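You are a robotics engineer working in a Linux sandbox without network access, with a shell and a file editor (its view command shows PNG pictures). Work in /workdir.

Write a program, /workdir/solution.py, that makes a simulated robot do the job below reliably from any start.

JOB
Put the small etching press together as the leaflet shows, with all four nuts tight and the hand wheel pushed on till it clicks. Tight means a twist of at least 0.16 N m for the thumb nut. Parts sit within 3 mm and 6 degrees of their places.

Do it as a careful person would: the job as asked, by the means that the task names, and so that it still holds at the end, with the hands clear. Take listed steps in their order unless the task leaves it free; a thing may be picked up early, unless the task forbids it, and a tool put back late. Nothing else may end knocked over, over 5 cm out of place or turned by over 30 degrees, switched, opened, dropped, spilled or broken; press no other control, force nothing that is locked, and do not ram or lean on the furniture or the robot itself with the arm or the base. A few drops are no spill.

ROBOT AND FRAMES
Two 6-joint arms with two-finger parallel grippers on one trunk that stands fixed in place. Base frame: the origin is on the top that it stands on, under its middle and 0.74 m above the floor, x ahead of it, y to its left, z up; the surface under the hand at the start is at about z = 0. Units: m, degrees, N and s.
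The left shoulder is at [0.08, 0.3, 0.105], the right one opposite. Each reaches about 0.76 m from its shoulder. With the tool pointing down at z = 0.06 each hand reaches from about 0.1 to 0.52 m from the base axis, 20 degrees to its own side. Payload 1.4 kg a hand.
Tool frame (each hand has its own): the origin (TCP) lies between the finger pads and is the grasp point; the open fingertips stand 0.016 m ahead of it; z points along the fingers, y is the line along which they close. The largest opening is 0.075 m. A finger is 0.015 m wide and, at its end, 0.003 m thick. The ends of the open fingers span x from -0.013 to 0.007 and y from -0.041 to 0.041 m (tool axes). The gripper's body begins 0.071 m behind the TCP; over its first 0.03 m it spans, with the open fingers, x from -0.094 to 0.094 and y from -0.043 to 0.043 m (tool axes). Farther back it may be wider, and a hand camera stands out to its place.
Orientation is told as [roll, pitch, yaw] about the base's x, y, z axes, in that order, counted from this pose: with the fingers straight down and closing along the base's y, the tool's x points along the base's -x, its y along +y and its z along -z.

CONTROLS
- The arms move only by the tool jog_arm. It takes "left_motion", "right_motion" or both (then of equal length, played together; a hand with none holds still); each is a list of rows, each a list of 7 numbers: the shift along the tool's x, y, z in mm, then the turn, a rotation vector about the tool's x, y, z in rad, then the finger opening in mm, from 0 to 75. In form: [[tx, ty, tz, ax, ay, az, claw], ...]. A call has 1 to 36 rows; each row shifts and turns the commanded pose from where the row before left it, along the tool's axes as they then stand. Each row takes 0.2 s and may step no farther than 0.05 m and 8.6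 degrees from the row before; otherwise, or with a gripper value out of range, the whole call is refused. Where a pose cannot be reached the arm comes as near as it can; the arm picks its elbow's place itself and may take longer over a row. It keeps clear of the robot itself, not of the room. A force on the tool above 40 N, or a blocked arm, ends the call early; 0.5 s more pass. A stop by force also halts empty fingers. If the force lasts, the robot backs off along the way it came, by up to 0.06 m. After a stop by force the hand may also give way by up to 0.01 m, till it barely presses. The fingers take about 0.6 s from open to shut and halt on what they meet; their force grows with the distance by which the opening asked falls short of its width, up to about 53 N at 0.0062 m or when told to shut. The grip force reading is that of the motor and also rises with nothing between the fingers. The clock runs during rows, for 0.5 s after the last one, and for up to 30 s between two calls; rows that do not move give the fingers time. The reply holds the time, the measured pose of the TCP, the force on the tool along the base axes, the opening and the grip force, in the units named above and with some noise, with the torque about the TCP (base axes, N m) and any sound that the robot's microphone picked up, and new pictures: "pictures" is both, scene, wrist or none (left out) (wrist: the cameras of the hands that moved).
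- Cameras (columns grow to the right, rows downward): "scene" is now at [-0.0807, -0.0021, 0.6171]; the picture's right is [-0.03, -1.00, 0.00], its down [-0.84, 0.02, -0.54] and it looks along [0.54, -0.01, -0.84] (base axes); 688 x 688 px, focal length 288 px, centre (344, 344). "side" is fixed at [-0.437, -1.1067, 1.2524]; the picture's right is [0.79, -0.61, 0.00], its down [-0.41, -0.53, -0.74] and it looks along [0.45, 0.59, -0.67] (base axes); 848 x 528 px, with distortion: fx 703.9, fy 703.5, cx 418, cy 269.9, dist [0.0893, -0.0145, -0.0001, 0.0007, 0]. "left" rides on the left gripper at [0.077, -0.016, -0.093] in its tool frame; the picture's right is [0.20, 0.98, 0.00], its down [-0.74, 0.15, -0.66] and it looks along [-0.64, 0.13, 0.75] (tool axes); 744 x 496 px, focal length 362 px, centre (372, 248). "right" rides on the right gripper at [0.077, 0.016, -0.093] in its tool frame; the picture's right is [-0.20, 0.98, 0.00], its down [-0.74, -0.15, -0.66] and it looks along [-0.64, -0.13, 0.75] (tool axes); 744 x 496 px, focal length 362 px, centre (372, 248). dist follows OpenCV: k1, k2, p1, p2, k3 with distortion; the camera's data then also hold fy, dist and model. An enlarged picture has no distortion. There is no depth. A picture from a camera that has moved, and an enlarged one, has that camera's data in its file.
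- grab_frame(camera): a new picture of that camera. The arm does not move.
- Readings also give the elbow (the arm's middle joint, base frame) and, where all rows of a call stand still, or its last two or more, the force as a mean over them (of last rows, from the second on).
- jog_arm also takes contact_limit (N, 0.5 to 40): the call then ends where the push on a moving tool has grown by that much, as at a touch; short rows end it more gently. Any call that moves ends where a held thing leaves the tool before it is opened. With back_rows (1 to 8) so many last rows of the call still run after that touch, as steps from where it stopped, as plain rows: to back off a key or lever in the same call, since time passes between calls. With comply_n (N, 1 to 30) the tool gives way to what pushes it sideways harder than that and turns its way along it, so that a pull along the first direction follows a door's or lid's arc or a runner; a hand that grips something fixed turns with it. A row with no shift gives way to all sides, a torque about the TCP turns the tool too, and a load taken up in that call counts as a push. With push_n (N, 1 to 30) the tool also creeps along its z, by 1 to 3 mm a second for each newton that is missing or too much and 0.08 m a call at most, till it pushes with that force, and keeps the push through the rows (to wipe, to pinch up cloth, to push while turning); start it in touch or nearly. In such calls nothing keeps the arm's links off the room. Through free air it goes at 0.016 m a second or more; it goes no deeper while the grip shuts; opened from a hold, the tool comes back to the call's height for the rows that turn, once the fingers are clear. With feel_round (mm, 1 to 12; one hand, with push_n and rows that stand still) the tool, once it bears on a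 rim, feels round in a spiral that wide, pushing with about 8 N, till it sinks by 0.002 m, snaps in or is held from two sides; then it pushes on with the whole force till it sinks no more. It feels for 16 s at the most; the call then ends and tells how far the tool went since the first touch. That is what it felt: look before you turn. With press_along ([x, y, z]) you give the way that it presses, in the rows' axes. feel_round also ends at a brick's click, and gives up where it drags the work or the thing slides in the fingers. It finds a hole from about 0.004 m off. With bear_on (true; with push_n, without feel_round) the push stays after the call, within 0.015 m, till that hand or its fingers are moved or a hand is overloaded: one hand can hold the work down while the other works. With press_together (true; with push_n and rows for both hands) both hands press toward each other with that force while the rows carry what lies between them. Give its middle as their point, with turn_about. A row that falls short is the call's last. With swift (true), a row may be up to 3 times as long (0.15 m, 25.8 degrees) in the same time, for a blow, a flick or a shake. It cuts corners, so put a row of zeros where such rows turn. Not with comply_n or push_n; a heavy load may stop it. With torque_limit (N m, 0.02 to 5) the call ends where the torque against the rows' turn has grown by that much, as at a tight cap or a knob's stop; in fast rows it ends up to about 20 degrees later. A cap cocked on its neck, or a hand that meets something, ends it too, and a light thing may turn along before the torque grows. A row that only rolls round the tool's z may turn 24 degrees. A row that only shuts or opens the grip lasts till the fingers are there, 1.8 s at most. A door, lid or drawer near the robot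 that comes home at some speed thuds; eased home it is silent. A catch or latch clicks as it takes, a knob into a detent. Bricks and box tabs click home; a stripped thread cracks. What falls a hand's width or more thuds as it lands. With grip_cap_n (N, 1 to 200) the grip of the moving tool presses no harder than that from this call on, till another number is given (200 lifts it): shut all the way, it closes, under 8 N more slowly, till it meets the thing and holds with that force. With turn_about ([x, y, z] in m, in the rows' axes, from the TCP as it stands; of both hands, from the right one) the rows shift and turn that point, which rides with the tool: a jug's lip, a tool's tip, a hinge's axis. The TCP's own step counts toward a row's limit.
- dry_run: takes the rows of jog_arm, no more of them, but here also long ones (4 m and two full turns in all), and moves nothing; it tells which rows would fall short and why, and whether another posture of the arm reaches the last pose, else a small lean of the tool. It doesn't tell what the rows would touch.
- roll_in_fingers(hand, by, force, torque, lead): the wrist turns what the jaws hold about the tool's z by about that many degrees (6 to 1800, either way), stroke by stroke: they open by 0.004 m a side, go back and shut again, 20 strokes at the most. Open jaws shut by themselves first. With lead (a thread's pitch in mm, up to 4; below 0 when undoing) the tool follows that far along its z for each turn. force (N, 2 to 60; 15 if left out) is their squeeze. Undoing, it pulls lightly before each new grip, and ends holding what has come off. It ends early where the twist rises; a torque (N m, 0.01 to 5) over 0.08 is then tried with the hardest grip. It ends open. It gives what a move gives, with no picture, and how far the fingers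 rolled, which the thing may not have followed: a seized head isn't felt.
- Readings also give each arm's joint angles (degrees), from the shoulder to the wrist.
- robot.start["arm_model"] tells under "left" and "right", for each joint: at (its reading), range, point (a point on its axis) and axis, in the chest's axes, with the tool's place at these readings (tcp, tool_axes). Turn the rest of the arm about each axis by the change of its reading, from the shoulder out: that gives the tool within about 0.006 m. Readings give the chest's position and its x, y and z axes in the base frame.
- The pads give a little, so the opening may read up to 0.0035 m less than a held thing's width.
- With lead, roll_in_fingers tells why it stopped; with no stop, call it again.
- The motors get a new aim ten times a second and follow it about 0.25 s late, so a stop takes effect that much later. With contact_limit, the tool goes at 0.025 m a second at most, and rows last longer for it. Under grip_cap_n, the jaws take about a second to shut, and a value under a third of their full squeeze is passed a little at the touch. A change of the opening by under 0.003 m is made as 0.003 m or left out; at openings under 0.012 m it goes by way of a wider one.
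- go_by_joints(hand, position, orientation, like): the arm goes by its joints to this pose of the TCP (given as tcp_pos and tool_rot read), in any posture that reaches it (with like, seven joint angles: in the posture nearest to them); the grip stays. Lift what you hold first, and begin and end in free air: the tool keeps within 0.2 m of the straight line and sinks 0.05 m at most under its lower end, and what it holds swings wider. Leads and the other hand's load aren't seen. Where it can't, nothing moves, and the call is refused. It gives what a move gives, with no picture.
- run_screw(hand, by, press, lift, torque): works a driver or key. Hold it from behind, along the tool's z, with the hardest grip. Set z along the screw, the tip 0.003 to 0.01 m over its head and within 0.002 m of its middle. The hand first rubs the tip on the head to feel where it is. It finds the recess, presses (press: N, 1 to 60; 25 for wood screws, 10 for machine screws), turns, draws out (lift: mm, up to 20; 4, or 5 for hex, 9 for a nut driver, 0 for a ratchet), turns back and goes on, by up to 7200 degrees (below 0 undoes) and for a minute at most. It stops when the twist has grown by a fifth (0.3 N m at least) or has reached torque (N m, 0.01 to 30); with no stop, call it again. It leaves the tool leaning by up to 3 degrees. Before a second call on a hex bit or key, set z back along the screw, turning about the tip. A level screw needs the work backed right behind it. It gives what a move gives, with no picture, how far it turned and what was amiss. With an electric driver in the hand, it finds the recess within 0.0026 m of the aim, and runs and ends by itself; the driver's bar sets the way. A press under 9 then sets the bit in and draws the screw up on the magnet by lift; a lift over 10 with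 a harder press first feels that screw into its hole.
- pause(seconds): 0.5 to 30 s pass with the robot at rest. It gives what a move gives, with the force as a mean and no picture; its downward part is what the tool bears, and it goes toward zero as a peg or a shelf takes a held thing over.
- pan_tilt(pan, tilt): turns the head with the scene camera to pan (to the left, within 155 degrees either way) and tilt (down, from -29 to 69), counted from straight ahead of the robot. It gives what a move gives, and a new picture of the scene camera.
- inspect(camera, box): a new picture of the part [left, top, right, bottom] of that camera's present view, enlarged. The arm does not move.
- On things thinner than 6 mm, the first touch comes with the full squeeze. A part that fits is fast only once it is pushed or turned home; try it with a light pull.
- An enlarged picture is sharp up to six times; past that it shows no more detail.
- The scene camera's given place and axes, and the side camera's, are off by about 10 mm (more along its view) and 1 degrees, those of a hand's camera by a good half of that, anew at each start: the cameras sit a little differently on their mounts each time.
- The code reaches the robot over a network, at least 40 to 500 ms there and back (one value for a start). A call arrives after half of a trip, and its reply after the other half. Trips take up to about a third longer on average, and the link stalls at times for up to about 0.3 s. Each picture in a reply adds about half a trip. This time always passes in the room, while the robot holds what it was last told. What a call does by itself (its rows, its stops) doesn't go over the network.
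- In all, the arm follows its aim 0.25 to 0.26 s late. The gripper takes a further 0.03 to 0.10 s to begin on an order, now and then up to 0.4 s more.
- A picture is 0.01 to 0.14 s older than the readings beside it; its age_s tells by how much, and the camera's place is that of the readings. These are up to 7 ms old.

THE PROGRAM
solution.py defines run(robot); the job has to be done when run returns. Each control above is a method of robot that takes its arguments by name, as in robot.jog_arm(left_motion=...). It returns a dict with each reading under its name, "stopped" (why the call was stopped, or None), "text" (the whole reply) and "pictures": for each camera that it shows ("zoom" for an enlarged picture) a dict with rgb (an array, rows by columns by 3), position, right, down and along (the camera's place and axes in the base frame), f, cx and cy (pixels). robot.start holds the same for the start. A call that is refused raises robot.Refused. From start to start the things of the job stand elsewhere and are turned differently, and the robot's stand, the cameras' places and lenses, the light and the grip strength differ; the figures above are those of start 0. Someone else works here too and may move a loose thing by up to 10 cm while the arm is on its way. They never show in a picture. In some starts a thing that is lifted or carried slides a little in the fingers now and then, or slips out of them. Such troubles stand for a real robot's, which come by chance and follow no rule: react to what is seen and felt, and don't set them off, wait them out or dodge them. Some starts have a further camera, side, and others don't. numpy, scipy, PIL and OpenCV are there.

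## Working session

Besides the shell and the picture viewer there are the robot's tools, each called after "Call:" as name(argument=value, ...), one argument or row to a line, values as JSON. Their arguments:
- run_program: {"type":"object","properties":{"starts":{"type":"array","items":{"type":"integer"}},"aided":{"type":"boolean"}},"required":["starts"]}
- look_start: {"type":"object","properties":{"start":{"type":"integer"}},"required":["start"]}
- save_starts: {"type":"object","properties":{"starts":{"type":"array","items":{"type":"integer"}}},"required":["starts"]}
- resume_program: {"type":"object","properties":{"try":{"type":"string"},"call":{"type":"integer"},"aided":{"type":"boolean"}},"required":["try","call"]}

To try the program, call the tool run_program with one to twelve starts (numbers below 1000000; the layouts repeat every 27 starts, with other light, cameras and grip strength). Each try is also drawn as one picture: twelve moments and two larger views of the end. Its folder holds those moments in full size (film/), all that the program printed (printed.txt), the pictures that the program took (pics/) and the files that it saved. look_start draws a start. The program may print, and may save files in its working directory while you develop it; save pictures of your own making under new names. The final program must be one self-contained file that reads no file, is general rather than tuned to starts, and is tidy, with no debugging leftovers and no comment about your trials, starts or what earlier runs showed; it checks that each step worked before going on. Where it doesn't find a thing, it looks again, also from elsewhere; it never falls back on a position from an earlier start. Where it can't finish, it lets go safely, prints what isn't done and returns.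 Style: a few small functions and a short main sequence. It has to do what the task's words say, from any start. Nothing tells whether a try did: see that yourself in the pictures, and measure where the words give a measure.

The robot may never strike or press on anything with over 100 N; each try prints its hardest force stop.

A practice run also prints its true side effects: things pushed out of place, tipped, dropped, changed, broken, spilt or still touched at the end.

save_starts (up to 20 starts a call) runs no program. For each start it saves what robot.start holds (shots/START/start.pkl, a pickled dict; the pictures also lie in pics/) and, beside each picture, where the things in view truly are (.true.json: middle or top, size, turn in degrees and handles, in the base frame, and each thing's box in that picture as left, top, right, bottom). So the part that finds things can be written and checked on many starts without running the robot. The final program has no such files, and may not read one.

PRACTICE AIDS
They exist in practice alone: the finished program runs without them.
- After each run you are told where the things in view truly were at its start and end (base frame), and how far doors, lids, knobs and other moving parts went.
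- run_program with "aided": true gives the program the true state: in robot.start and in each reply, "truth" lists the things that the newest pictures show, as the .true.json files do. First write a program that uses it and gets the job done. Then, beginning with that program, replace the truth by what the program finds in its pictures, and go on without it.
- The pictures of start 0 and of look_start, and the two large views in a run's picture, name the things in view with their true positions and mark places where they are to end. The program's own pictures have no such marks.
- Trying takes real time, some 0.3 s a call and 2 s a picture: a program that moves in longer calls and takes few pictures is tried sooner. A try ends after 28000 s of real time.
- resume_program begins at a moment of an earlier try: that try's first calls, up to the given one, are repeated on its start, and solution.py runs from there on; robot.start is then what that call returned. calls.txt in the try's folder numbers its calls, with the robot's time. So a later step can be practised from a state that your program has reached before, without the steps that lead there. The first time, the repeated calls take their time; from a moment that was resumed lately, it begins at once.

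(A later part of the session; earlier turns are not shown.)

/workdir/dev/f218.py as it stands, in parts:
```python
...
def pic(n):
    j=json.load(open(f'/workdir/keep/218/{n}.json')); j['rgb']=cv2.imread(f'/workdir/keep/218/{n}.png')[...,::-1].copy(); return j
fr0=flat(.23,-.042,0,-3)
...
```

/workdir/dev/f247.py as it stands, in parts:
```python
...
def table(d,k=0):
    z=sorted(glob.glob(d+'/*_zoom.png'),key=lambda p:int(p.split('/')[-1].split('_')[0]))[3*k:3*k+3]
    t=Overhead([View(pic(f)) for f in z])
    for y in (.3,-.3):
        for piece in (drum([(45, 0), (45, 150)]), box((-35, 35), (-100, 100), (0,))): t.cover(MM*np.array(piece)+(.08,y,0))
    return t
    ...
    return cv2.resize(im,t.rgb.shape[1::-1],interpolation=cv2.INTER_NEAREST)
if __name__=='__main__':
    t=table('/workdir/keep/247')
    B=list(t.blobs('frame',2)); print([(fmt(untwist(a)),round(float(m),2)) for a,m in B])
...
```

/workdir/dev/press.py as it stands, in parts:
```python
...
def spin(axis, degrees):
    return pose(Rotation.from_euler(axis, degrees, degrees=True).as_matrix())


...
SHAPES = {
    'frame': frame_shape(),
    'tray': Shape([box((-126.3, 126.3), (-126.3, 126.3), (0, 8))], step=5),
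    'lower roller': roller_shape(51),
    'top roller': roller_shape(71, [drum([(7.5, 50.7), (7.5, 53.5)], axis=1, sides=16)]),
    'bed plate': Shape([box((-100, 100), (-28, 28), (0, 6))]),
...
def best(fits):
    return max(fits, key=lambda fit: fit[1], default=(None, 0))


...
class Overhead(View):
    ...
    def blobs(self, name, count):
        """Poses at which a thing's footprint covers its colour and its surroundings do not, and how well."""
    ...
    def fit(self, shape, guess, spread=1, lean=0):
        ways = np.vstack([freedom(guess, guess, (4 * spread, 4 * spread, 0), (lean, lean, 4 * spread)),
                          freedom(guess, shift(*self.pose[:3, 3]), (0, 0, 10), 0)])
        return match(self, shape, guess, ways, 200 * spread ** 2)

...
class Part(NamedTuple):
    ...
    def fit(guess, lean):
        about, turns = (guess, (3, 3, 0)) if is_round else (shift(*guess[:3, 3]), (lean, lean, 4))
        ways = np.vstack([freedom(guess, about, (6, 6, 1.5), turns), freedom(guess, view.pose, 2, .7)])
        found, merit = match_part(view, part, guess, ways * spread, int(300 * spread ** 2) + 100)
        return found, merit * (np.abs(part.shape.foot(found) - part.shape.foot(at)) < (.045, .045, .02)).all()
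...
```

```bash
cd /workdir/dev; cat p_5job.py; cat p_9main.py
```

```text
# ---------------------------------------------------------------- what is known of the table

class Job:
    """The frame with what is mounted on it, and the loose things."""

    def __init__(self, robot, parts):
        self.robot, self.todo = robot, list(parts)
        self.left, self.right = self.arms = Arm(robot, 'left'), Arm(robot, 'right')
        self.frame, self.built, self.trays, self.clutter, self.loose = None, SHAPES['frame'], [], [], {}
        self.drift = np.eye(4)  # from where the head sees things to where they are noted
        self.noted = None  # the frame's pose among the noted things
        self.busy, self.brought, self.tried = None, None, []

    def other(self, arm):
        return self.right if arm is self.left else self.left

    def use(self, arm):
        """Get the other arm out of the way."""
        if self.busy not in (None, arm):
            self.busy.park()
        self.busy = arm
        return arm

    def frame_for(self, arm):
        return self.frame if arm.frame is None else arm.frame

    def offset(self, arm):
        """From where things are noted to where this arm finds them."""
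        return shift(*gap(self.noted, self.frame_for(arm))[:2])

    def see_frame(self, arm, view, spread=1.):
        """The frame's pose in a picture of this arm, which also teaches the arm its errors."""
        guess = self.frame_for(arm)
        ways = np.vstack([freedom(guess, guess, (8, 8, 0), (0, 0, 3)), freedom(guess, view.pose, 3, 1.5)]) * spread
        seen, score = match(view, self.built, guess, ways, int(400 * spread ** 2) + 100)
        if score < .5:
            if spread > 3:
                raise Trouble('the frame is not where it was')
            self.frame_moved(guess)
            return self.see_frame(arm, view, 3.5)
        arm.frame = arm.learn(seen)
        view.move(arm.pose @ arm.mount)
        self.frame = upright(arm.frame)
        return arm.frame

    def frame_moved(self, to):
        self.frame = upright(to)
        for arm in self.arms:
            arm.frame, arm.sightings = None, []

    def posts(self, for_frame=False):
        """What stands about, as rows of x, y, radius and height. The frame keeps off the trays, a hand off their rims."""
        tray = np.array(box(np.linspace(-.124, .124, 32), np.linspace(-.124, .124, 32), (0,)))
        tray = tray[for_frame | (np.abs(tray).max(1) > .12)]
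        posts = [(*place[:2], .003, .02) for at in self.trays for place in apply(at, tray)]
        posts += [(.03, 0, .05, 1)] + [post for y in (1, -1) for post in ((.08, y * .3, .08, 1), (.06, y * .23, .04, .004))]
        for name, places in self.loose.items():
            posts += [(*at[:2, 3], .012 if name == 'thumb nut' else .028, at[2, 3] + .032) for at in places]
        for x, y, _ in [] if for_frame else box(np.linspace(-.08, .08, 9), (-.035, 0, .035), (0,)):
            posts.append((*apply(self.noted, (x, y, 0))[:2], .022, .11 if abs(x) < .03 else .055))
        return np.array(posts)


def room(posts, points):
    """How near these points come to the posts that stand as high as they."""
    apart = norm(points[:, None, :2] - posts[:, :2], axis=2) - posts[:, 2]
    return apart[points[:, 2:] < posts[:, 3]].min(initial=1)


def find_frame(job, table):
    known = [] if job.frame is None else [inv(job.drift) @ job.frame]
    guesses = known + [guess @ spin('z', turn) for guess, _ in table.blobs('frame', 2) for turn in (0, -25, 25)]
    seen, score = best(table.fit(job.built, guess, 2) for guess in guesses)
    if score < .5:
        raise Trouble('the frame is not to be seen')
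    table.cover(apply(seen, job.built.corners))
    table.move(shift(z=-seen[2, 3]) @ table.pose)  # the frame's size tells how high the camera is
    ends = (upright(seen), upright(seen) @ spin('z', 180))
    seen = max(ends, key=lambda at: label_side(table, at) + 10 * guesses[0][:3, 0] @ at[:3, 0] * len(known))
    if known and norm(gap(known[0], seen) / (.045, .045, 1, 1, 1, .15)) < 1:
        job.drift = shift(*gap(seen, job.frame)[:3])
    else:
        job.frame_moved(job.drift @ seen)
    job.noted = job.frame


def survey(job, outward=85):
    """Park the arms and find the frame, the trays and the parts that are still loose."""
    for arm in job.arms:
        arm.park(outward)
    table, job.busy = head_view(job.robot, job.arms), None
    find_frame(job, table)
    trays = [job.drift @ at for at in table.trays()]
    job.trays = trays + [old for old in job.trays if all(norm(gap(old, at)[:2]) > .2 for at in trays)]
    job.clutter = [point for at in job.trays for point in apply(job.drift, table.clutter(inv(job.drift) @ at))]
    found = table.parts([part.name for part in job.todo])
    job.loose = {name: [job.drift @ at for at in places] for name, places in found.items()}
    note('SURVEY', fmt(untwist(job.frame)), fmt(untwist(job.drift)), len(job.trays), {k: [(a[:2, 3] * 1e3).round().tolist() for a in v] for k, v in job.loose.items() if v})


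def seek(job, name):
    """A loose part's pose. Looks for it with the arms here and there, then through the hands' cameras."""
    for outward in (85, 110, 20):
        if not job.loose[name]:
            survey(job, outward)
    for arm, outward in itertools.product(job.arms, (60, 30, 0, -30, -60)):
        if not job.loose[name]:
            job.use(arm).park(outward)
            table = Overhead([arm.view()])
            table.cover(apply(job.frame_for(arm), job.built.corners))
            job.loose[name] = [inv(job.offset(arm)) @ at for at in table.parts([part.name for part in job.todo])[name]]
    if not job.loose[name]:
        raise Trouble(f'no {name} is to be seen')
    return job.loose[name].pop(0)


# ---------------------------------------------------------------- the frame

def frame_station(job):
    """The free spot nearest to the one where both arms reach down onto the frame, wheel side to the left."""
    rim, posts = np.array(box(np.linspace(-.1, .1, 9), (-.055, 0, .055), (0,))), job.posts(True)
    grid = box(np.arange(.21, .245, .01), np.arange(-.15, .15, .005), (0,))
    spots = [shift(x + max(y / 2, -y - .065, 0), y) for x, y, _ in grid]
    return max(spots, key=lambda at: 20 * min(room(posts, apply(at, rim)), .015) - norm(at[:2, 3] - (.21, -.03)))


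def frame_route(job, station):
    """Poses of the frame on its way: to a spot with room, round, and on to the station."""
    spots, posts = np.array(box(np.arange(.2, .3, .01), np.arange(-.2, .21, .005), (0,))), job.posts(True)
    spot = max(spots, key=lambda at: 5 * min(room(posts, at[None]), .13) - norm(at - station[:3, 3]))[:2]
    yaw, route = yaw_of(job.frame), [job.frame]
    for stop in ([flat(*spot, 0, yaw), shift(*spot)] if abs(yaw) > 20 else []) + [station]:
        start = route[-1]
        change = gap(start, stop)
        count = int(max(norm(change[:3]) / .015, norm(change[3:]) / .13)) + 1
        route += [between(start, stop, (k + 1) / count) for k in range(count)]
    return route


def best_hold(job, route):
    """The arm and the grip on an end wall that take the frame farthest along its route."""
    def progress(hold):
        arm, grip = hold
        tools = [at @ grip for at in route]
        away = [arm.distance(tool) for tool in tools]
        good = [arm.reaches(tool) and .15 < tool[0, 3] < .43 and far > .19 and abs(arm.joints(tool)[5]) < 1.85
                for tool, far in zip(tools, away)]
        count = (good + [False]).index(False)
        return count, -max(away[:count + 1])
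    holds = [(arm, pinch(x, 0, .017, heading)) for arm in job.arms for x in (.0796, -.0796) for heading in (90, -90)]
    hold = max(holds, key=progress)
    return *hold, route[:progress(hold)[0]]


def drag_frame(job, route):
    """Take the frame along its route as far as one hold goes, and see where it has got to."""
    arm, grip, route = best_hold(job, route)
    if len(route) < 2:
        raise Trouble('no arm reaches the frame')
    job.use(arm).grip(45)
    arm.travel(shift(z=.105) @ job.frame @ grip, HIGH)
    view = arm.view()
    frame = job.see_frame(arm, view, 3)
    note('LABEL', label_side(view, frame))
    if label_side(view, frame) < -8:
        return job.frame_moved(frame @ spin('z', 180))
    arm.line(shift(z=.04) @ frame @ grip)
    frame = job.see_frame(arm, arm.view())
    arm.line(frame @ grip)
    arm.grip(0)
    held = inv(frame) @ arm.pose
    if 7 < arm.width < 13:
        with contextlib.suppress(Trouble):
            arm.drag([shift(z=MM) @ at @ held for at in route[1:]])
    arm.relax()
    arm.grip(40)
    job.frame_moved(arm.pose @ inv(held))
    arm.line(shift(z=.105) @ job.frame @ grip, .02)
    job.see_frame(arm, arm.view(), 2)


def calibrate(job, arm):
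    """Look at the frame from two postures."""
    job.use(arm).grip(75)
    for heading, lean in ((-80 if arm.side == 'left' else 80, 15), (0, 8)):
        arm.travel(job.frame @ spin('z', heading) @ pinch(.025, 0, .13, 0, lean), HIGH)
        job.see_frame(arm, arm.view(), 2)
        note('CAL', np.degrees(arm.errors[:6]).round(1), arm.errors[6:] * 1e3)


def place_frame(job):
    """Bring the frame to where both arms reach down onto it, and let them measure it there."""
    station = frame_station(job)
    for within in np.linspace(.018, .035, 7):
        miss = gap(job.frame, station)
        note('FRAME', fmt(miss), tr(robot_log, 'press frame'))
        if norm(miss[:2]) < within and abs(miss[5]) < 7 * DEG:
            calibrate(job, job.right)
            calibrate(job, job.left)
            return survey(job)
        drag_frame(job, frame_route(job, station))
    raise Trouble('the frame could not be brought within reach')


# ---------------------------------------------------------------- the job

def share_out(job):
    """Where the frame had to stand off to one side, the arm on that side lays in every part but the wheel."""
    def give(part):
        turn_round = part is TOP_ROLLER and side != part.side
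        return part._replace(side=side, grips=part.grips[::-1] if turn_round else part.grips)
    if not -.075 < job.frame[1, 3] < .03:
        side = 'left' if job.frame[1, 3] > 0 else 'right'
        job.todo = [part if part is WHEEL else give(part) for part in job.todo]


def left_in_frame(job, arm, part):
    """The pose of a part that was brought to the frame before, if it lies there."""
    if job.brought is part:
        arm.held = inv(part.grip)
        hover(job, arm, part)
        at, score = see_seat(job, arm, part, 3)
        note('LEFT IN', fmt(gap(part.seat, at)), round(score, 2))
        return at if score > .65 else None


def at_hand(job, arm, at):
    """Whether a place is nearer to this arm than to the other, or else within easy reach and clear of the pole."""
    return arm.distance(at) < max(job.other(arm).distance(at), .43 * (at[0, 3] > .15))


def fetcher(job, arm, part, at):
    """The arm that takes a part from where it lies. After two failures there, the other has a turn if it reaches."""
    first, second = (arm, job.other(arm)) if at_hand(job, arm, at) else (job.other(arm), arm)
    failures = sum(norm(gap(at, tool)[:2]) < .07 for tool in job.tried)
    return second if failures % 4 > 1 and grips(job, second, part, at)[0][2] > -2 else first


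def fetch(job, arm, part):
    """Take a part up, unless it turns out to sit in its place already; the other arm brings what is too far."""
    other = job.other(arm)
    if not holds(other, part):
        at = left_in_frame(job, arm, part)
        if at is None:
            if job.busy and not all(at_hand(job, arm, at) for at in job.loose[part.name][:1]):
                survey(job)
            at = seek(job, part.name)
        elif seated(part, at, part.slack if part.name == 'thumb nut' else .003, .0012):  # stricter than the last look
            return False
        else:
            at = inv(job.offset(arm)) @ arm.frame @ at
            part = part._replace(grips=[OFF_BED]) if part.name == 'felt' else part
        if fetcher(job, arm, part, at) is other:
            take(job, other, part._replace(grips=[*part.grips[1:], part.grip]) if part is WHEEL else part, at)
    for _ in range(3):
        if holds(other, part) and resting(other, part)[2, 2] < .5:
            take(job, other, part.properly, put_down(job, other, part, [(other, part.properly)]))
    if holds(other, part):
        at = put_down(job, other, part, [(arm, part.properly)])
    take(job, arm, part, at)
    return True


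def regrip(job, arm, part, doubtful):
    """Set a part down and take it anew until it sits right in the fingers, which also turns a tipped one up."""
    for _ in range(5):
        if well_held(arm, part) and not doubtful:
            return
        take(job, arm, part.properly, put_down(job, arm, part, [(arm, part.properly)]))
        doubtful = False
    raise Trouble(f'the {part.name} does not come straight into the fingers')


def mount(job):
    """Bring the next part to its seat, make it fast, and see that it sits right."""
    part = job.todo[0]
    arm = getattr(job, part.side)
    still_held = holds(arm, part)
    if still_held or fetch(job, arm, part):
        regrip(job, arm, part, still_held)
        lay_in(job, arm, part)
        if part is WHEEL:
            push_home(job)
    if part.name == 'thumb nut':
        tighten(job, arm, part)
    let_go(arm, part, along(job.frame @ part.seat, min(part.clear, .06)))
    if part.name == 'felt':
        centre_bed(job, arm, ENDS[:1])
    at, score = see_seat(job, arm, part)
    note('SEAT', part.name, fmt(gap(part.seat, at)), round(score, 2), tr(robot_log, part.name), tr(robot_log, 'press frame'))
    if score < .5 or not seated(part, at):
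        raise Trouble(f'the {part.name} does not sit right')
    job.built = job.built.plus(part.shape, at)
    job.todo, job.tried = job.todo[1:], []


def withdraw(job):
    """After trouble: take the hands back and up, with the part if it is still held."""
    for arm in job.arms:
        arm.adrift = True
        with contextlib.suppress(Trouble):
            arm.relax()
            if job.todo and holds(arm, job.todo[0]):
                arm.line(along(job.frame @ job.todo[0].seat, .025 * (arm.pose[2, 3] < .12)) @ arm.pose, free=False)
            elif arm.claw == 0:
                arm.grip(min(arm.width + 12, 75))
        arm.rise()


def persist(step, job):
    """Do a step; after trouble, look at everything anew and try again."""
    for attempt in range(12):
        try:
            if attempt:
                withdraw(job)
                survey(job)
            return step(job)
        except (Trouble, job.robot.Refused) as trouble:
            print(f'{trouble}; looking again')
            note('TROUBLE', trouble)
            last = trouble
    raise Trouble(last)


def wake(job):
    """Let each hand's camera measure its own place, then look at the table."""
    for arm in job.arms:
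        for outward in (15, 0, 35):
            arm.park(outward)
            if arm.find_fingers():
                break
    survey(job)


def clear_hands(job):
    """Set down what is still held, and park both arms."""
    withdraw(job)
    for arm in job.arms:
        if job.todo and holds(arm, job.todo[0]):
            put_down(job, arm, job.todo[0])
        arm.park()


def run(robot):
    job = Job(robot, [LOWER_ROLLER, BED, FELT, TOP_ROLLER, *BARS, *NUTS, WHEEL])
    try:
        persist(wake, job)
        persist(place_frame, job)
        share_out(job)
        while job.todo:
            persist(mount, job)
        persist(centre_bed, job)
        print('The press is put together.')
    except Trouble as trouble:
        print(f"Stopped: {trouble}. Not done: {', '.join(part.name for part in job.todo) or 'the last check'}.")
    with contextlib.suppress(Trouble):
        persist(clear_hands, job)
```

```bash
cd /workdir/dev; cat p_3arm.py
```

```text
# ---------------------------------------------------------------- arms

HIGH = .14  # the tool clears the frame at this height
BODY = MM * np.array(box(np.linspace(-94, 94, 5), np.linspace(-43, 43, 11), (-71,)))  # the gripper's, in the tool
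WRIST = MM * drum([(50, y) for y in (-45, 0, 45)], (-83, 0, -166), axis=1, sides=12)
JOINTS = [0, 1, 3, 4, 5, 6]
FRICTION = np.array([.69, 1.32, 1.13, 1.18, 1.33, .9]) * DEG  # how far the command leads a moving joint
PLAY = np.array([.21, .06, .05, .06, .19, .09]) * DEG  # how far its reading leads it
RUN_UP = np.array([.9, .8, 1, -1, 1.7, 1.2]) * DEG  # a shorter move sticks and jumps
STIFFNESS = np.array([75, 80, 80, 10, 10, 6])  # N m per radian
LIKELY_ERRORS = (.01, .01, .01, .04, .04, .05, .008, .008, .004)  # of the joints' zeros and the shoulder's place


def ease(count):
    return .5 - .5 * np.cos(np.linspace(0, np.pi, count + 1)[1:])


class Arm:
    """One arm. Joint angles count as the motors do; poses are the true ones, as far as they are known."""

    def __init__(self, robot, side):
        self.robot, self.side = robot, side
        model, chest = robot.start['arm_model'][side], np.array(robot.start['chest position'])
        self.home = np.radians(model['at'])[JOINTS]
        self.low, self.high = (np.radians(model['range'])[JOINTS] + (2.5 * DEG, -2.5 * DEG)).T
        self.points, self.axes = np.array(model['point'])[JOINTS] + chest, np.array(model['axis'])[JOINTS]
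        self.tool = pose(Rotation.from_matrix(np.transpose(model['tool_axes'])).as_matrix(), model['tcp'] + chest)
        self.errors, self.sightings, self.frame, self.held = np.zeros(9), [], None, np.eye(4)
        self.command, self.bias, self.claw, self.adrift = self.home, np.zeros(6), 75, False
        self.read(robot.start)
        self.command = self.aim = self.q
        self.mount = inv(self.chain(self.q)[0]) @ camera_pose(robot.start['pictures'][side])

    def chain(self, q):
        """The tool's pose by the motors, and its Jacobian."""
        at, axes, points = np.eye(4), [], []
        for turn, axis, point in zip(rot(self.axes * (q - self.home)[:, None]), self.axes, self.points):
            axes.append(at[:3, :3] @ axis)
            points.append(apply(at, point))
            at = at @ pose(turn, point - turn @ point)
        at = at @ self.tool
        return at, np.vstack([np.cross(axes, at[:3, 3] - points).T, np.transpose(axes)])

    def solve(self, goal, q, low=-np.inf, high=np.inf):
        """Joint angles for a pose; at a joint's end the tool leans rather than miss the place."""
        weight = np.array([1, 1, 1, .03, .03, .03])
        for _ in range(40):
            at, jacobian = self.chain(q)
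            miss, jacobian, free = weight * gap(at, goal), jacobian * weight[:, None], np.ones(6, bool)
            for _ in range(2):
                used = jacobian * free
                step = np.linalg.solve(used.T @ used + 1e-7 * np.eye(6), used.T @ miss)
                free &= ~((q >= high) & (step > 0) | (q <= low) & (step < 0))
            q = np.clip(q + step * .3 / max(.3, np.abs(step).max()), low, high)
            if np.abs(step).max() < 1e-5:
                break
        return q

    def place(self, q, errors=None):
        errors = self.errors if errors is None else errors
        return shift(*errors[6:]) @ self.chain(q + errors[:6])[0]

    def joints(self, goal, near=None):
        offset = self.errors[:6]
        near = self.posture(goal) if near is None else near
        return self.solve(shift(*-self.errors[6:]) @ goal, near + offset, self.low + offset, self.high + offset) - offset

    def distance(self, at):
        return norm(at[:2, 3] - self.points[0, :2])

    def reaches(self, goal):
        return norm(gap(self.place(self.joints(goal)), goal) / (.002, .002, .002, .04, .04, .04)) < 1

    def strain(self, goal):
        """How awkward a pose is: a rolled wrist counts a little, joints at their ends and reaching back count a lot."""
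        q = self.joints(goal)
        ends = np.maximum(6 * DEG - np.minimum(q - self.low, self.high - q), 0).sum() + max(q[0] - 90 * DEG, 0)
        return .1 * q[5] ** 2 + 5 * ends + 30 * norm(gap(self.place(q), goal) * (10, 10, 10, 1, 1, 1))

    def posture(self, goal):
        """Rough joint angles for a pose, with the elbow up."""
        out = goal[:3, 3] - .1 * goal[:3, 2] - self.points[0]
        bearing, heading = np.arctan2(out[1], out[0]), np.arctan2(-goal[0, 1], goal[1, 1])
        roll = wrap((heading - bearing) / DEG) * DEG
        return np.array([bearing * np.sign(self.axes[0, 2]), .2, 1.6, 1.2, np.pi / 2, -roll * np.sign(self.axes[0, 2])])

    @property
    def pose(self):
        return self.place(self.q)

    def read(self, reply):
        turn = Rotation.from_euler('xyz', reply[self.side + '_tool_rot'], degrees=True).as_matrix()
        at = pose(turn, reply[self.side + '_tcp_pos']) @ spin('y', 180)
        q = self.solve(at, np.radians(reply[self.side + '_joint angles'])[JOINTS])
        self.q = q - PLAY * np.clip((self.command - q - self.bias) / (FRICTION - PLAY), -1, 1)
        self.width, self.reply = reply[self.side + '_width'] / MM, reply

    def learn(self, frame):
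        """Fit the joints' offsets so that the frame, seen from many postures, stands upright and in one place."""
        in_tool = inv(self.pose) @ frame
        self.sightings = [s for s in self.sightings if np.abs(s[0] - self.q).max() > 4 * DEG][-11:] + [(self.q, in_tool)]

        def misses(errors):
            seen = np.array([gap(upright(frame), self.place(q, errors) @ at) for q, at in self.sightings])
            seen -= seen.mean(0) * (1, 1, 0, 0, 0, 1)
            return np.r_[np.ravel(seen / (MM, MM, MM, .005, .005, .012)), errors / LIKELY_ERRORS]
        self.errors = least_squares(misses, self.errors, loss='soft_l1', x_scale=.01, max_nfev=8).x
        return self.pose @ in_tool

    def rows(self, commands):
        """Rows for jog_arm that pass through these commanded joint angles, and the angles of each row."""
        steps = [self.command]
        for command in commands:
            change = gap(self.chain(steps[-1])[0], self.chain(command)[0])
            count = int(max(norm(change[:3]) / .04, norm(change[3:]) / .135)) + 1
            steps += list(np.linspace(steps[-1], command, count + 1)[1:])
        return self.moves(steps), steps[1:]

    def moves(self, steps):
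        poses = [self.chain(q)[0] for q in steps]
        moves = [untwist(inv(a) @ b) / (MM, MM, MM, 1, 1, 1) for a, b in zip(poses, poses[1:])]
        return [[*move.tolist(), float(self.claw)] for move in moves]

    def clears(self, goals):
        """Whether the arm can go through these poses without meeting the robot itself."""
        angles = [self.joints(goal) for goal in goals]
        rows = self.moves([*np.linspace(self.command, angles[0], 25), *angles[1:]])
        return 'fall short' not in self.robot.dry_run(**{self.side + '_motion': rows})['text']

    def send(self, commands, **options):
        rows, steps = self.rows(commands)
        for k in range(0, len(rows), 36):
            reply = self.robot.jog_arm(**{self.side + '_motion': rows[k:k + 36]}, **options)
            self.command = steps[k:k + 36][-1]
            self.read(reply)
            if reply['stopped'] or 'out of reach' in reply['text']:
                self.lose_track()
                raise Trouble(f"the {self.side} arm was stopped ({reply['stopped'] or 'out of reach'})")

    def lose_track(self):
        self.command, self.bias, self.adrift = self.q, np.zeros(6), True

    def reset(self):
        """In free air: make sure of the command, which the robot changes by itself at a stop or a release."""
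        if np.abs(self.bias).max() > 2.2 * DEG:
            self.lose_track()
        if self.adrift:
            self.go_by_joints(self.command)

    def go_by_joints(self, command):
        at, self.adrift = self.chain(command)[0] @ spin('y', 180), False
        with contextlib.suppress(self.robot.Refused):
            reply = self.robot.go_by_joints(
                hand=self.side, position=at[:3, 3].tolist(), like=self.reply[self.side + '_joint angles'],
                orientation=Rotation.from_matrix(at[:3, :3]).as_euler('xyz', degrees=True).tolist())
            self.command = command
            self.read(reply)

    def rise(self):
        """Get up into free air. Go by the joints where one is past its end, or the robot itself bars the way back."""
        goal = shift(z=max(HIGH - self.pose[2, 3], 0)) @ self.pose
        try:
            self.line(goal, free=False)
        except Trouble:
            self.go_by_joints(self.joints(goal, self.q))
        if not self.clears([self.parked(85)]):
            self.go_by_joints(self.joints(shift(z=.05) @ self.parked(45)))

    def follow(self, path, free=True, **options):
        """Move through these joint angles, each joint led by its friction and its load."""
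        start, commands = self.q, []
        lead, way, anchor = np.clip(self.command - start - self.bias, -.6 * FRICTION, .6 * FRICTION), np.zeros(6), start
        idle = np.abs(np.array(path) - start).max(0) < .2 * DEG
        for q in path:
            moves = (np.abs(q - anchor) > .03 * DEG) & ~idle
            way, anchor = np.where(moves, np.sign(q - anchor), way), np.where(moves, q, anchor)
            lead = np.where(moves, way * FRICTION, lead)
            commands.append(np.clip(anchor + self.bias + lead, self.low - 2 * DEG, self.high + 2 * DEG))
        self.send(commands, **options)
        went = free & (np.abs(np.array(path) - path[-1]).max(0) > .7 * DEG)
        self.bias = self.bias + went * np.clip(.6 * (self.command - self.q - lead - self.bias), -.7 * DEG, .7 * DEG)
        self.aim = np.where(idle, self.aim, self.command - lead - self.bias)

    def line(self, goal, step=.01, free=True):
        start, path = self.pose, [self.q]
        change = gap(start, goal)
        for share in ease(int(max(norm(change[:3]) / step, norm(change[3:]) / step / 7)) + 3):
            path.append(self.joints(between(start, goal, share), path[-1]))
        self.follow(path[1:], free)

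    def miss(self, goal):
        """Where the held thing is, seen from its goal."""
        return untwist(inv(goal) @ self.pose @ self.held)

    def run_up(self, q, run):
        """Come to these angles from one side, so that the friction is the same each time."""
        count = int(np.abs(q - run - self.q).max() / .03) + 3
        self.follow([self.q + (q - run - self.q) * share for share in ease(count)] + list(np.linspace(q - run, q, 7)[1:]))

    def approach(self, goal):
        q = self.joints(goal @ inv(self.held), self.q)
        run = np.linalg.solve(self.chain(q)[1], np.r_[goal[:3, 2] * -.006, 0, 0, 0])
        self.run_up(q, np.where(np.abs(run) > .5 * DEG, np.sign(run) * np.maximum(np.abs(run), np.abs(RUN_UP)), RUN_UP))
        if norm(gap(self.pose, self.place(q))[:3]) > .014 or 'leant on' in self.reply['text']:
            raise Trouble(f'the {self.side} hand is held up')

    def nudge(self, goal):
        """Make good the held thing's sideways miss with the wrist alone."""
        at, jacobian = self.chain(self.q + self.errors[:6])
        speeds = jacobian[:3] + np.cross(jacobian[3:].T, at[:3, :3] @ self.held[:3, 3]).T
        slopes = np.vstack([goal[:3, :2].T @ speeds, goal[:3, 2] @ jacobian[3:]])
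        change = np.r_[0, 0, 0, np.linalg.solve(slopes[:, 3:], -self.miss(goal)[[0, 1, 5]])]
        moves = np.abs(change) > np.array([1, 1, 1, .08, .08, .4]) * DEG
        self.run_up(np.where(moves, self.aim + .6 * change, self.q), RUN_UP * moves)

    def steer(self, look, within, tries=14):
        """Bring the held thing to the goal that look() finds in each new picture, that closely across its z."""
        for _ in range(tries):
            goal = look()
            miss = self.miss(goal)
            note('STEER', fmt(miss))
            if max(norm(miss[:2]), abs(miss[2]), norm(miss[3:5]) * .07) > max(2.5 * MM, within):
                self.approach(goal)
            elif norm(miss[[0, 1, 5]] * (1, 1, .025)) > within:
                self.nudge(goal)
            else:
                return goal
        return look()

    def dip(self, depth):
        """Go down by the shoulder alone, which is straight down at the height of the studs."""
        change = np.eye(6)[1] * -depth / self.chain(self.q)[1][2, 1]
        self.follow(np.linspace(self.q, self.q + change, 7)[1:], False)

    def slide(self, goal, height, step=.002, free=False):
        """Take the held thing straight to a height over its goal."""
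        self.line(goal @ shift(z=height) @ inv(self.held), step, free)

    def lower(self, goal):
        """Take the held thing down to its goal and a little past it; tells whether it came to bear on something."""
        while True:
            height = self.miss(goal)[2]
            step = np.clip(height + .004, .004, .01)
            self.slide(goal, height - step)
            left = self.miss(goal)[2]
            note('LOWER', fmt(self.miss(goal)))
            if height - left < .3 * step or left < -.002:
                return height - left < .3 * step

    def swing(self, goal, height):
        """Go to a pose by the joints, lifting the hand where it would sag below a height on the way."""
        def lifted(share):
            q = self.q + change * share
            at = self.place(q)
            sag = height - min(at[2, 3] + .008, apply(at, BODY)[:, 2].min() + .02)
            return self.joints(shift(z=min(sag, .3 * share, .3 - .3 * share)) @ at, q) if sag > 0 else q
        change = self.joints(goal) - self.q
        count = int(np.abs(change / (.07, .07, .07, .1, .1, .12)).max()) + 4
        self.follow([lifted(share) for share in ease(count)])

    def travel(self, goal, height):
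        """Go up to a height, over, and down to the goal."""
        def raised(at):
            return shift(z=max(0, height - at[2, 3])) @ at
        if self.pose[2, 3] < height - .01:
            self.line(raised(self.pose), .02)
        self.reset()
        self.swing(raised(goal), height)
        if goal[2, 3] < height - MM:
            self.line(goal, .02)

    def drag(self, goals):
        """Take a load along: the command leads by more and more, until the joints keep up."""
        last = self.q
        for goal in goals + goals[-1:] * 8:
            if norm(gap(self.pose, goals[-1]) / (.007, .007, 1, 1, 1, .04)) < 1:
                return
            lead, last = self.command - last + .7 * (last - self.q), self.joints(goal, self.q)
            self.send([np.clip(last + np.clip(lead, -.25, .25), self.low, self.high)])

    def parked(self, outward):
        return flat(*self.points[0, :2], 0, outward if self.side == 'left' else -outward) @ pinch(.26, 0, .135, 0)

    def park(self, outward=85):
        self.travel(self.parked(outward), HIGH)

    def relax(self):
        """Take the push out of the command."""
        self.bias = np.zeros(6)
        for _ in range(2):
            self.send(np.linspace(self.command, self.q, 3)[1:])

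    def grip(self, opening, force=200):
        self.claw, self.adrift = opening, self.adrift or self.claw == 0
        with contextlib.suppress(Trouble):
            self.send([self.command], grip_cap_n=force)

    def view(self, blockers=()):
        picture = self.robot.grab_frame(camera=self.side)['pictures'][self.side]
        return View(picture, self.pose @ self.mount, [(finger_shape(round(self.width)), self.pose), *blockers])

    def find_fingers(self):
        """Measure where the camera sits on the hand."""
        view = self.view()
        view.blockers = []
        seen, score = match(view, finger_shape(round(self.width, 1)), self.pose, freedom(self.pose, view.pose, 5, .5), 800)
        if score > .8:
            self.mount = inv(seen) @ view.pose
        return score > .8
```

```bash
cd /workdir; ls runs; ls keep; for d in runs/05[6-9]*; do ls $d; done | head -40; ls runs/059*/ | head; cat dev/rig.py
```

```text
001_start0
003_start0
004_start0
005_start0
006_start0
007_start0
008_start3
009_start3
010_start3
011_start3
012_start3
013_start0
013_start1
013_start5
014_start3
015_start3
016_start3
017_start3
018_start3
019_start3
020_start3
021_start3
022_start3
023_start3
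024_start3
025_start3
026_start0
026_start1
026_start2
026_start4
026_start5
026_start6
027_start28
027_start29
027_start30
027_start32
027_start33
027_start34
027_start35
027_start36
027_start37
027_start38
027_start39
027_start40
028_start2
028_start5
028_start6
028_start7
028_start8
028_start9
029_start5
030_start59
030_start63
030_start64
030_start65
030_start66
030_start67
031_start90
031_start91
031_start93
031_start94
032_start81
032_start82
032_start84
032_start85
032_start87
032_start88
033_start14
033_start15
033_start16
033_start17
033_start18
033_start19
034_start41
034_start42
034_start43
034_start46
035_start41
036_start41
037_start20
037_start21
037_start22
037_start23
037_start24
037_start25
038_start26
038_start50
039_start0
039_start1
040_start0
040_start1
041_start104
041_start95
041_start96
041_start97
041_start98
041_start99
042_start1
043_start108
043_start110
043_start112
043_start115
043_start122
043_start123
044_start123
045_start122
046_start122
047_start135
047_start138
047_start150
047_start151
047_start155
047_start158
048_start151
049_start151
050_start151
051_start151
052_start163
052_start169
052_start173
052_start176
052_start177
052_start185
053_start176
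054_start176
055_start176
056_start194
056_start197
056_start199
056_start203
056_start208
056_start212
057_start222
057_start225
057_start228
057_start229
057_start232
057_start237
058_start218
058_start231
058_start236
058_start238
058_start240
058_start242
059_start243
059_start245
059_start247
059_start257
059_start260
059_start268
218
236
247
38.50
__pycache__
calls.txt
film
film.png
im
log.pkl
matches.pkl
notes.txt
pics
press.py
printed.txt
shapes
solution.py
state_centre_bed.pkl
state_clear_hands.pkl
state_mount1.pkl
state_mount10.pkl
state_mount11.pkl
state_mount2.pkl
state_mount3.pkl
state_mount4.pkl
state_mount5.pkl
state_mount6.pkl
state_mount7.pkl
state_mount8.pkl
state_mount9.pkl
state_place_frame.pkl
state_wake.pkl
__pycache__
calls.txt
film
film.png
im
log.pkl
matches.pkl
notes.txt
pics
press.py
printed.txt
shapes
runs/059_start243/:
calls.txt
film
film.png
pics
printed.txt
solution.py

runs/059_start245/:
calls.txt
"""dev wrapper: logging, overlays of matches, state snapshots"""
import sys, os, pickle, time, glob, importlib.util, shutil
import numpy as np, cv2
from kin import Log, load_log, rundir
if os.getcwd().startswith('/workdir/runs/'):
    shutil.copy('/workdir/dev/press.py','press.py'); sys.path.insert(0,os.getcwd())
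import press as P
from press import *
NAME={id(v):k for k,v in SHAPES.items()}
def draw(view,items,scale=2,crop=None):
    im=cv2.resize((255*(view.rgb/255.)**.6).astype(np.uint8),None,fx=scale,fy=scale,interpolation=cv2.INTER_CUBIC); U=[]
    for sh,M in items:
        E,u,n,w=view.outline(sh,M); U.append(u)
        for p,r in zip(u,w): cv2.circle(im,tuple(int(v) for v in ((p+.5)*scale-.5)*16),14,(255,0,0) if r>.5 else (0,255,0),-1,cv2.LINE_AA,4)
    if crop is not None and sum(map(len,U)):
        U=np.vstack(U)*scale; a=np.maximum(U.min(0)-crop,0).astype(int); b=(U.max(0)+crop).astype(int); im=im[a[1]:b[1],a[0]:b[0]]
    return im
SEEN={}
def sname(sh):
    if id(sh) in NAME: return NAME[id(sh)]
    if id(sh) not in SEEN:
        SEEN[id(sh)]=(f'shape{len(SEEN)}',sh); os.makedirs('shapes',exist_ok=True)
        pickle.dump(sh,open(f'shapes/{SEEN[id(sh)][0]}.pkl','wb'))
    return SEEN[id(sh)][0]
def sget(n,run): return SHAPES[n] if n in SHAPES else pickle.load(open(f'{rundir(run)}/shapes/{n}.pkl','rb'))
def hook(robot,verbose=True):
    robot=Log(robot); raw=P.match; f=open('matches.pkl','wb'); init=P.View.__init__
    def vinit(self,picture,*a,**k): init(self,picture,*a,**k); self.n=robot.n
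    def match(view,shape,at,ways,tries=400):
        out=raw(view,shape,at,ways,tries)
        pickle.dump(dict(n=view.n,f=view.f,centre=view.centre,pose=view.pose,bl=[(sname(s),p) for s,p in view.blockers],shape=sname(shape),at=at,ways=ways,tries=tries,out=out),f); f.flush()
        if verbose: note(f'match {sname(shape)} {out[1]:.2f} moved {fmt(gap(at,out[0]))}')
        return out
    follow=P.Arm.follow
    def fol(self,path,*a,**k):
        try: follow(self,path,*a,**k)
        finally: note('   follow miss',fmt(gap(self.place(path[-1]),self.pose)),'dq',np.degrees(self.q-path[-1]).round(2),'bias',np.degrees(self.bias).round(1))
    P.Arm.follow=fol
    P.match=match; P.View.__init__=vinit; P.robot_log=robot; P.note=note; P.fmt=fmt; P.tr=tr
    return robot
def note(*a):
    with open('notes.txt','a') as f: print(P.robot_log.n,*a,file=f)
def truth_survey(job,noise=.008):
    """stand-in for the scene survey"""
    th={}; rng=np.random.default_rng(1)
    for t in job.robot.start['truth']: th[t['name'],tuple(t['centre'])]=t
    job.trays=[]; job.loose={}
    for t in th.values():
        x,y,z=t['centre']; x,y=np.array([x,y])+rng.normal(size=2)*noise; n=t['name'].replace(' pad',''); yaw=t.get('yaw',0)
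        if n=='press frame': job.frame=flat(x,y,0,yaw+180)
        elif 'tray' in n: job.trays.append(flat(x,y,0,yaw))
        elif n in SHAPES:
            z={'lower roller':z,'top roller':z,'bed plate':z-.003,'felt':z-.002,'bearing bar':z,'thumb nut':z-.007,'hand wheel':z-.0145}[n]
            job.loose.setdefault(n,[]).append(flat(x+.01*(n=='top roller'),y,z,yaw+180))
def matches(run):
    out=[]
    with open(rundir(run)+'/matches.pkl','rb') as f:
        while True:
            try: out.append(pickle.load(f))
            except EOFError: return out
def review(run,m):
    files=sorted(glob.glob(f"{rundir(run)}/im/{m['n']:04d}_*.jpg"))
    return View(dict(rgb=cv2.imread(files[0])[...,::-1].copy(),f=m['f'],cx=m['centre'][0]+.5,cy=m['centre'][1]+.5),m['pose'],[(sget(n,run),p) for n,p in m['bl']])
class Pick(pickle.Pickler):
    def persistent_id(s,o): return 'robot' if isinstance(o,Log) else 'S'+NAME[id(o)] if id(o) in NAME else None
def save(job,tag):
    with open(f'state_{tag}.pkl','wb') as f: Pick(f).dump(job)
    print(f'== {tag}: call {job.robot.n} clock {max(a.reply["clock"] for a in job.arms)}')
def load(robot,run,tag):
    class Un(pickle.Unpickler):
        def persistent_load(s,k): return robot if k=='robot' else SHAPES[k[1:]]
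    return Un(open(f'{rundir(run)}/state_{tag}.pkl','rb')).load()
def fmt(d): return f'[{d[0]*1e3:.1f} {d[1]*1e3:.1f} {d[2]*1e3:.1f} | {d[3]/DEG:.1f} {d[4]/DEG:.1f} {d[5]/DEG:.1f}]'
def tr(robot,name): return [(t['centre'],t['yaw'],t['tilt']) for t in robot.__dict__.get('truth') or [] if name in t['name']]
def txt(r): return [l for l in r['text'].split('\n') if not l.startswith(('clock','left_','right_','chest','head','left joints','right joints'))]
def rebuilt(job):
    old=job.built; job.built=copy.copy(SHAPES['frame']); job.built.planes=job.built.planes+old.planes[len(job.built.planes):]
def tiles(job):
    sc=View(job.robot.start['pictures']['scene']); out=[]
    for y in (.36,-.03,-.42):
        u=np.clip(sc.pixels(np.array([.26,y,0])),115,688-115).round()
        out.append(job.robot.inspect(camera='scene',box=[int(v) for v in (*(u-115),*(u+115))]))
    return out
def fake_survey(job,noise=.006):
    for arm in job.arms: arm.park()
    job.busy=None; first=job.frame is None
    th={(t['name'],tuple(t['centre'])):t for r in [job.robot.start]*first+tiles(job) for t in r.get('truth') or []}
    rng=np.random.default_rng(job.robot.n); job.trays=[]; job.loose={}
    note('TRUTH',[(t['name'],t['centre'],t.get('yaw'),t.get('tilt')) for t in th.values() if 'tray' not in t['name'] and 'yaw' in t])
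    fr=[flat(*t['centre'][:2],0,t['yaw']+180) for t in th.values() if t['name']=='press frame'][0]
    if first or norm(gap(job.frame,fr)[:2])>.02: job.frame_moved(fr)
    for t in th.values():
        x,y,z=t['centre']; l=apply(inv(fr),t['centre']); x,y=np.array([x,y])+rng.normal(size=2)*noise; n=t['name'].replace(' pad',''); yaw=t.get('yaw',0)
        if 'tray' in n: job.trays.append(flat(x,y,0,yaw))
        elif n in SHAPES and not(abs(l[0])<.1 and abs(l[1])<.055):
            z={'lower roller':z,'top roller':z,'bed plate':z-.003,'felt':z-.002,'bearing bar':z,'thumb nut':z-.007,'hand wheel':z-.0145}[n]
            at=flat(x,y,z,yaw+180)
            job.loose.setdefault(n,[]).append(at@shift(y=-.01*(n=='top roller')))
def fake_seek(job,name):
    fake_survey(job)
    if not job.loose.get(name): raise Trouble(f'no {name} is to be seen')

def report(job):
    """truth of the parts in the frame (aided only)"""
    sc=View(job.robot.pan_tilt(pan=0,tilt=57)['pictures']['scene']); u=sc.pixels(job.frame[:3,3]+(0,0,.04))
    r=job.robot.inspect(camera='scene',box=[int(v) for v in (*(u-65),*(u+65))]); T=[t for t in r.get('truth') or [] if 'yaw' in t]
    fr=[flat(*t['centre'][:2],0,t['yaw']+180) for t in T if t['name']=='press frame']
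    if not fr: return
    out=[]
    for t in T:
        l=apply(inv(fr[0]),t['centre'])*1e3
        if abs(l[0])<110 and abs(l[1])<90 and t['name']!='press frame': out.append(f"{t['name'][:9]} {l[0]:.1f},{l[1]:.1f},{l[2]:.1f}"+(f" y{(t['yaw']-yaw_of(fr[0])+90)%180-90:.1f}" if t['name'][:3] in('bed','fel','bea') else ''))
    print('END','; '.join(out)); note('END','; '.join(out))
def snapshots(extra=None):
    raw=P.persist
    def persist(step,job):
        if extra: extra(step,job)
        raw(step,job); tag=step.__name__+(str(11-len(job.todo)) if step is P.mount else '')
        with open(f'state_{tag}.pkl','wb') as f: Pick(f).dump(job)
        note('STATE',tag,max(a.reply["clock"] for a in job.arms)); P.last_job=job
    P.persist=persist
```

```bash
cd /workdir/dev; for d in ../runs/05[6-9]*; do echo -n "$d $(ls $d/pics 2>/dev/null | grep -c 'zoom.png'); "; done; echo; ls ../runs/059_start243/pics | head -12; nproc; free -g | head -2
cat > fb2.py <<'EOF'
import sys,glob,time; sys.path.insert(0,'/workdir/dev')
from f247 import *
from multiprocessing import Pool
def one(d):
    try: t=table(d)
    except Exception as e: return d,repr(e)
    out=[]
    t0=time.process_time()
    for a,m in t.blobs('frame',6):
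        sc=[t.fit(SHAPES['frame'],a@spin('z',turn),2) for turn in (0,-25,25)]
        s,v=best(sc); out.append(f'({s[0,3]:.2f},{s[1,3]:.2f}) m{m:.2f} s{v:.2f}')
    return d,' | '.join(out)+f' t{time.process_time()-t0:.0f}'
if __name__=='__main__':
    ds=[d+'/pics' for d in sorted(glob.glob('/workdir/runs/05[6-9]*')) if glob.glob(d+'/pics/*_zoom.png')]+['/workdir/keep/247','/workdir/keep/218','/workdir/keep/236']
    with Pool(4) as p:
        for d,o in p.imap(one,ds): print(d[-20:],o)
EOF
OMP_NUM_THREADS=1 timeout 550 python3 fb2.py
```

```text
../runs/056_start194 10; ../runs/056_start197 10; ../runs/056_start199 19; ../runs/056_start203 10; ../runs/056_start208 13; ../runs/056_start212 10; ../runs/057_start222 15; ../runs/057_start225 12; ../runs/057_start228 9; ../runs/057_start229 9; ../runs/057_start232 33; ../runs/057_start237 9; ../runs/058_start218 39; ../runs/058_start231 24; ../runs/058_start236 45; ../runs/058_start238 30; ../runs/058_start240 9; ../runs/058_start242 15; ../runs/059_start243 9; ../runs/059_start245 9; ../runs/059_start247 36; ../runs/059_start257 33; ../runs/059_start260 9; ../runs/059_start268 9; 
000_left.json
000_left.png
000_right.json
000_right.png
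000_scene.json
000_scene.png
000_side.json
000_side.png
003_left.json
003_left.png
007_right.json
007_right.png
2
               total        used        free      shared  buff/cache   available
Mem:               3           0           3           0           0           3
ns/056_start194/pics (0.35,-0.05) m0.67 s0.94 | (0.47,0.22) m0.49 s0.22 | (0.40,-0.04) m0.36 s0.40 | (0.54,-0.16) m0.33 s0.27 | (0.53,0.15) m0.32 s0.33 | (0.55,-0.02) m0.31 s0.45 t3
ns/056_start197/pics (0.38,0.01) m0.73 s0.81 | (0.17,0.52) m0.51 s0.21 | (0.43,0.25) m0.48 s0.23 | (0.11,0.44) m0.48 s0.25 | (0.55,-0.01) m0.43 s0.39 | (0.13,-0.46) m0.42 s0.26 t3
ns/056_start199/pics (0.39,0.05) m0.68 s0.83 | (0.12,0.47) m0.59 s0.30 | (0.12,-0.44) m0.51 s0.25 | (0.46,0.31) m0.48 s0.22 | (0.14,-0.54) m0.35 s0.21 | (0.53,-0.16) m0.33 s0.39 t3
ns/056_start203/pics (0.37,0.10) m0.72 s0.88 | (0.13,0.45) m0.56 s0.28 | (0.48,0.38) m0.48 s0.26 | (0.19,0.58) m0.43 s0.21 | (0.32,-0.15) m0.28 s0.22 | (0.28,-0.09) m0.25 s0.20 t3
ns/056_start208/pics (0.34,-0.06) m0.70 s0.94 | (0.11,0.47) m0.55 s0.31 | (0.46,0.22) m0.42 s0.20 | (0.19,0.56) m0.34 s0.27 | (0.53,0.36) m0.29 s0.23 | (0.30,-0.33) m0.26 s0.25 t3
ns/056_start212/pics (0.35,0.06) m0.64 s0.90 | (0.12,0.46) m0.50 s0.24 | (0.46,0.30) m0.48 s0.21 | (0.17,0.57) m0.39 s0.17 | (0.55,-0.10) m0.33 s0.23 | (0.43,0.05) m0.32 s0.31 t3
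ns/057_start222/pics (0.36,-0.01) m0.61 s0.93 | (0.47,0.26) m0.50 s0.27 | (0.14,0.46) m0.45 s0.28 | (0.20,0.59) m0.42 s0.22 | (0.55,-0.08) m0.34 s0.28 | (0.53,0.63) m0.28 s0.64 t3
ns/057_start225/pics (0.36,-0.00) m0.75 s0.80 | (0.12,0.44) m0.59 s0.19 | (0.12,-0.44) m0.52 s0.25 | (0.44,0.26) m0.50 s0.25 | (0.16,0.54) m0.49 s0.20 | (0.18,-0.56) m0.42 s0.16 t3
ns/057_start228/pics (0.13,0.46) m0.62 s0.25 | (0.38,0.04) m0.61 s0.90 | (0.47,0.29) m0.49 s0.23 | (0.17,0.57) m0.44 s0.13 | (0.54,-0.17) m0.35 s0.36 | (0.47,0.04) m0.30 s0.32 t3
ns/057_start229/pics (0.35,0.01) m0.85 s0.83 | (0.10,0.45) m0.60 s0.25 | (0.44,0.25) m0.49 s0.20 | (0.54,-0.06) m0.47 s0.38 | (0.54,0.10) m0.43 s0.32 | (0.17,0.54) m0.40 s0.22 t3
ns/057_start232/pics (0.33,0.13) m0.81 s0.81 | (0.45,0.45) m0.48 s0.23 | (0.11,0.44) m0.44 s0.25 | (0.17,0.55) m0.38 s0.20 | (0.24,0.12) m0.34 s0.30 | (0.55,0.59) m0.30 s0.36 t3
ns/057_start237/pics (0.36,0.01) m0.66 s0.89 | (0.48,0.27) m0.49 s0.27 | (0.14,0.45) m0.48 s0.24 | (0.15,-0.47) m0.46 s0.25 | (0.20,0.58) m0.46 s0.20 | (0.21,-0.55) m0.41 s0.14 t3
ns/058_start218/pics (0.42,-0.02) m0.66 s0.93 | (0.13,0.46) m0.64 s0.25 | (0.53,-0.52) m0.49 s0.15 | (0.46,0.26) m0.49 s0.20 | (0.17,0.57) m0.42 s0.18 | (0.52,0.19) m0.29 s0.27 t3
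ns/058_start231/pics (0.26,0.19) m0.65 s0.92 | (0.12,0.44) m0.59 s0.22 | (0.50,0.03) m0.51 s0.42 | (0.36,0.45) m0.50 s0.30 | (0.46,0.59) m0.50 s0.37 | (0.46,0.20) m0.47 s0.33 t3
ns/058_start236/pics (0.41,0.19) m0.77 s0.90 | (0.13,0.43) m0.61 s0.21 | (0.20,0.57) m0.53 s0.18 | (0.46,0.44) m0.50 s0.25 | (0.53,0.03) m0.40 s0.29 | (0.55,0.62) m0.35 s0.48 t3
ns/058_start238/pics (0.33,0.06) m0.78 s0.83 | (0.12,0.43) m0.55 s0.23 | (0.15,0.50) m0.52 s0.15 | (0.45,0.35) m0.51 s0.23 | (0.12,-0.46) m0.48 s0.28 | (0.56,0.08) m0.41 s0.38 t3
ns/058_start240/pics (0.38,0.02) m0.59 s0.92 | (0.12,0.46) m0.52 s0.26 | (0.48,0.27) m0.46 s0.23 | (0.17,0.56) m0.38 s0.19 | (0.54,0.19) m0.35 s0.37 | (0.54,0.41) m0.30 s0.27 t3
ns/058_start242/pics (0.14,0.44) m0.60 s0.20 | (0.34,-0.04) m0.59 s0.87 | (0.47,0.22) m0.49 s0.20 | (0.21,0.58) m0.48 s0.21 | (0.39,-0.02) m0.32 s0.23 | (0.54,0.17) m0.28 s0.27 t3
ns/059_start243/pics (0.34,0.03) m0.69 s0.89 | (0.13,0.44) m0.56 s0.26 | (0.45,0.30) m0.49 s0.22 | (0.17,0.52) m0.45 s0.12 | (0.20,0.61) m0.39 s0.17 | (0.54,-0.12) m0.36 s0.27 t3
ns/059_start245/pics (0.43,-0.02) m0.70 s0.88 | (0.47,0.26) m0.48 s0.26 | (0.15,0.51) m0.45 s0.21 | (0.20,0.61) m0.43 s0.28 | (0.54,-0.16) m0.36 s0.32 | (0.44,0.05) m0.31 s0.28 t3
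ns/059_start247/pics (0.10,-0.45) m0.61 s0.24 | (0.11,0.45) m0.60 s0.21 | (0.35,-0.08) m0.58 s0.79 | (0.13,-0.54) m0.53 s0.13 | (0.47,0.20) m0.51 s0.24 | (0.18,0.56) m0.43 s0.27 t3
ns/059_start257/pics (0.37,0.10) m0.77 s0.83 | (0.13,0.46) m0.49 s0.22 | (0.46,0.36) m0.48 s0.21 | (0.19,0.57) m0.41 s0.17 | (0.54,-0.06) m0.27 s0.22 | (0.31,-0.14) m0.26 s0.29 t3
ns/059_start260/pics (0.34,0.00) m0.79 s0.89 | (0.12,0.43) m0.60 s0.19 | (0.16,0.53) m0.53 s0.14 | (0.46,0.23) m0.51 s0.20 | (0.55,0.03) m0.42 s0.42 | (0.55,-0.14) m0.41 s0.28 t3
ns/059_start268/pics (0.38,-0.02) m0.69 s0.85 | (0.12,0.47) m0.65 s0.23 | (0.46,0.28) m0.48 s0.17 | (0.46,-0.05) m0.36 s0.29 | (0.15,0.58) m0.33 s0.17 | (0.30,0.00) m0.31 s0.25 t3
/workdir/keep/247 (0.10,-0.45) m0.61 s0.24 | (0.11,0.45) m0.60 s0.21 | (0.35,-0.08) m0.58 s0.79 | (0.13,-0.54) m0.53 s0.13 | (0.47,0.20) m0.51 s0.24 | (0.18,0.56) m0.43 s0.27 t3
/workdir/keep/218 (0.42,-0.02) m0.66 s0.93 | (0.13,0.46) m0.64 s0.25 | (0.53,-0.52) m0.49 s0.15 | (0.46,0.26) m0.49 s0.20 | (0.17,0.57) m0.42 s0.18 | (0.52,0.19) m0.29 s0.27 t3
/workdir/keep/236 (0.13,0.43) m0.60 s0.21 | (0.27,0.09) m0.60 s0.74 | (0.20,0.58) m0.52 s0.18 | (0.19,0.08) m0.42 s0.30 | (0.55,0.03) m0.40 s0.31 | (0.54,0.17) m0.38 s0.41 t3
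```

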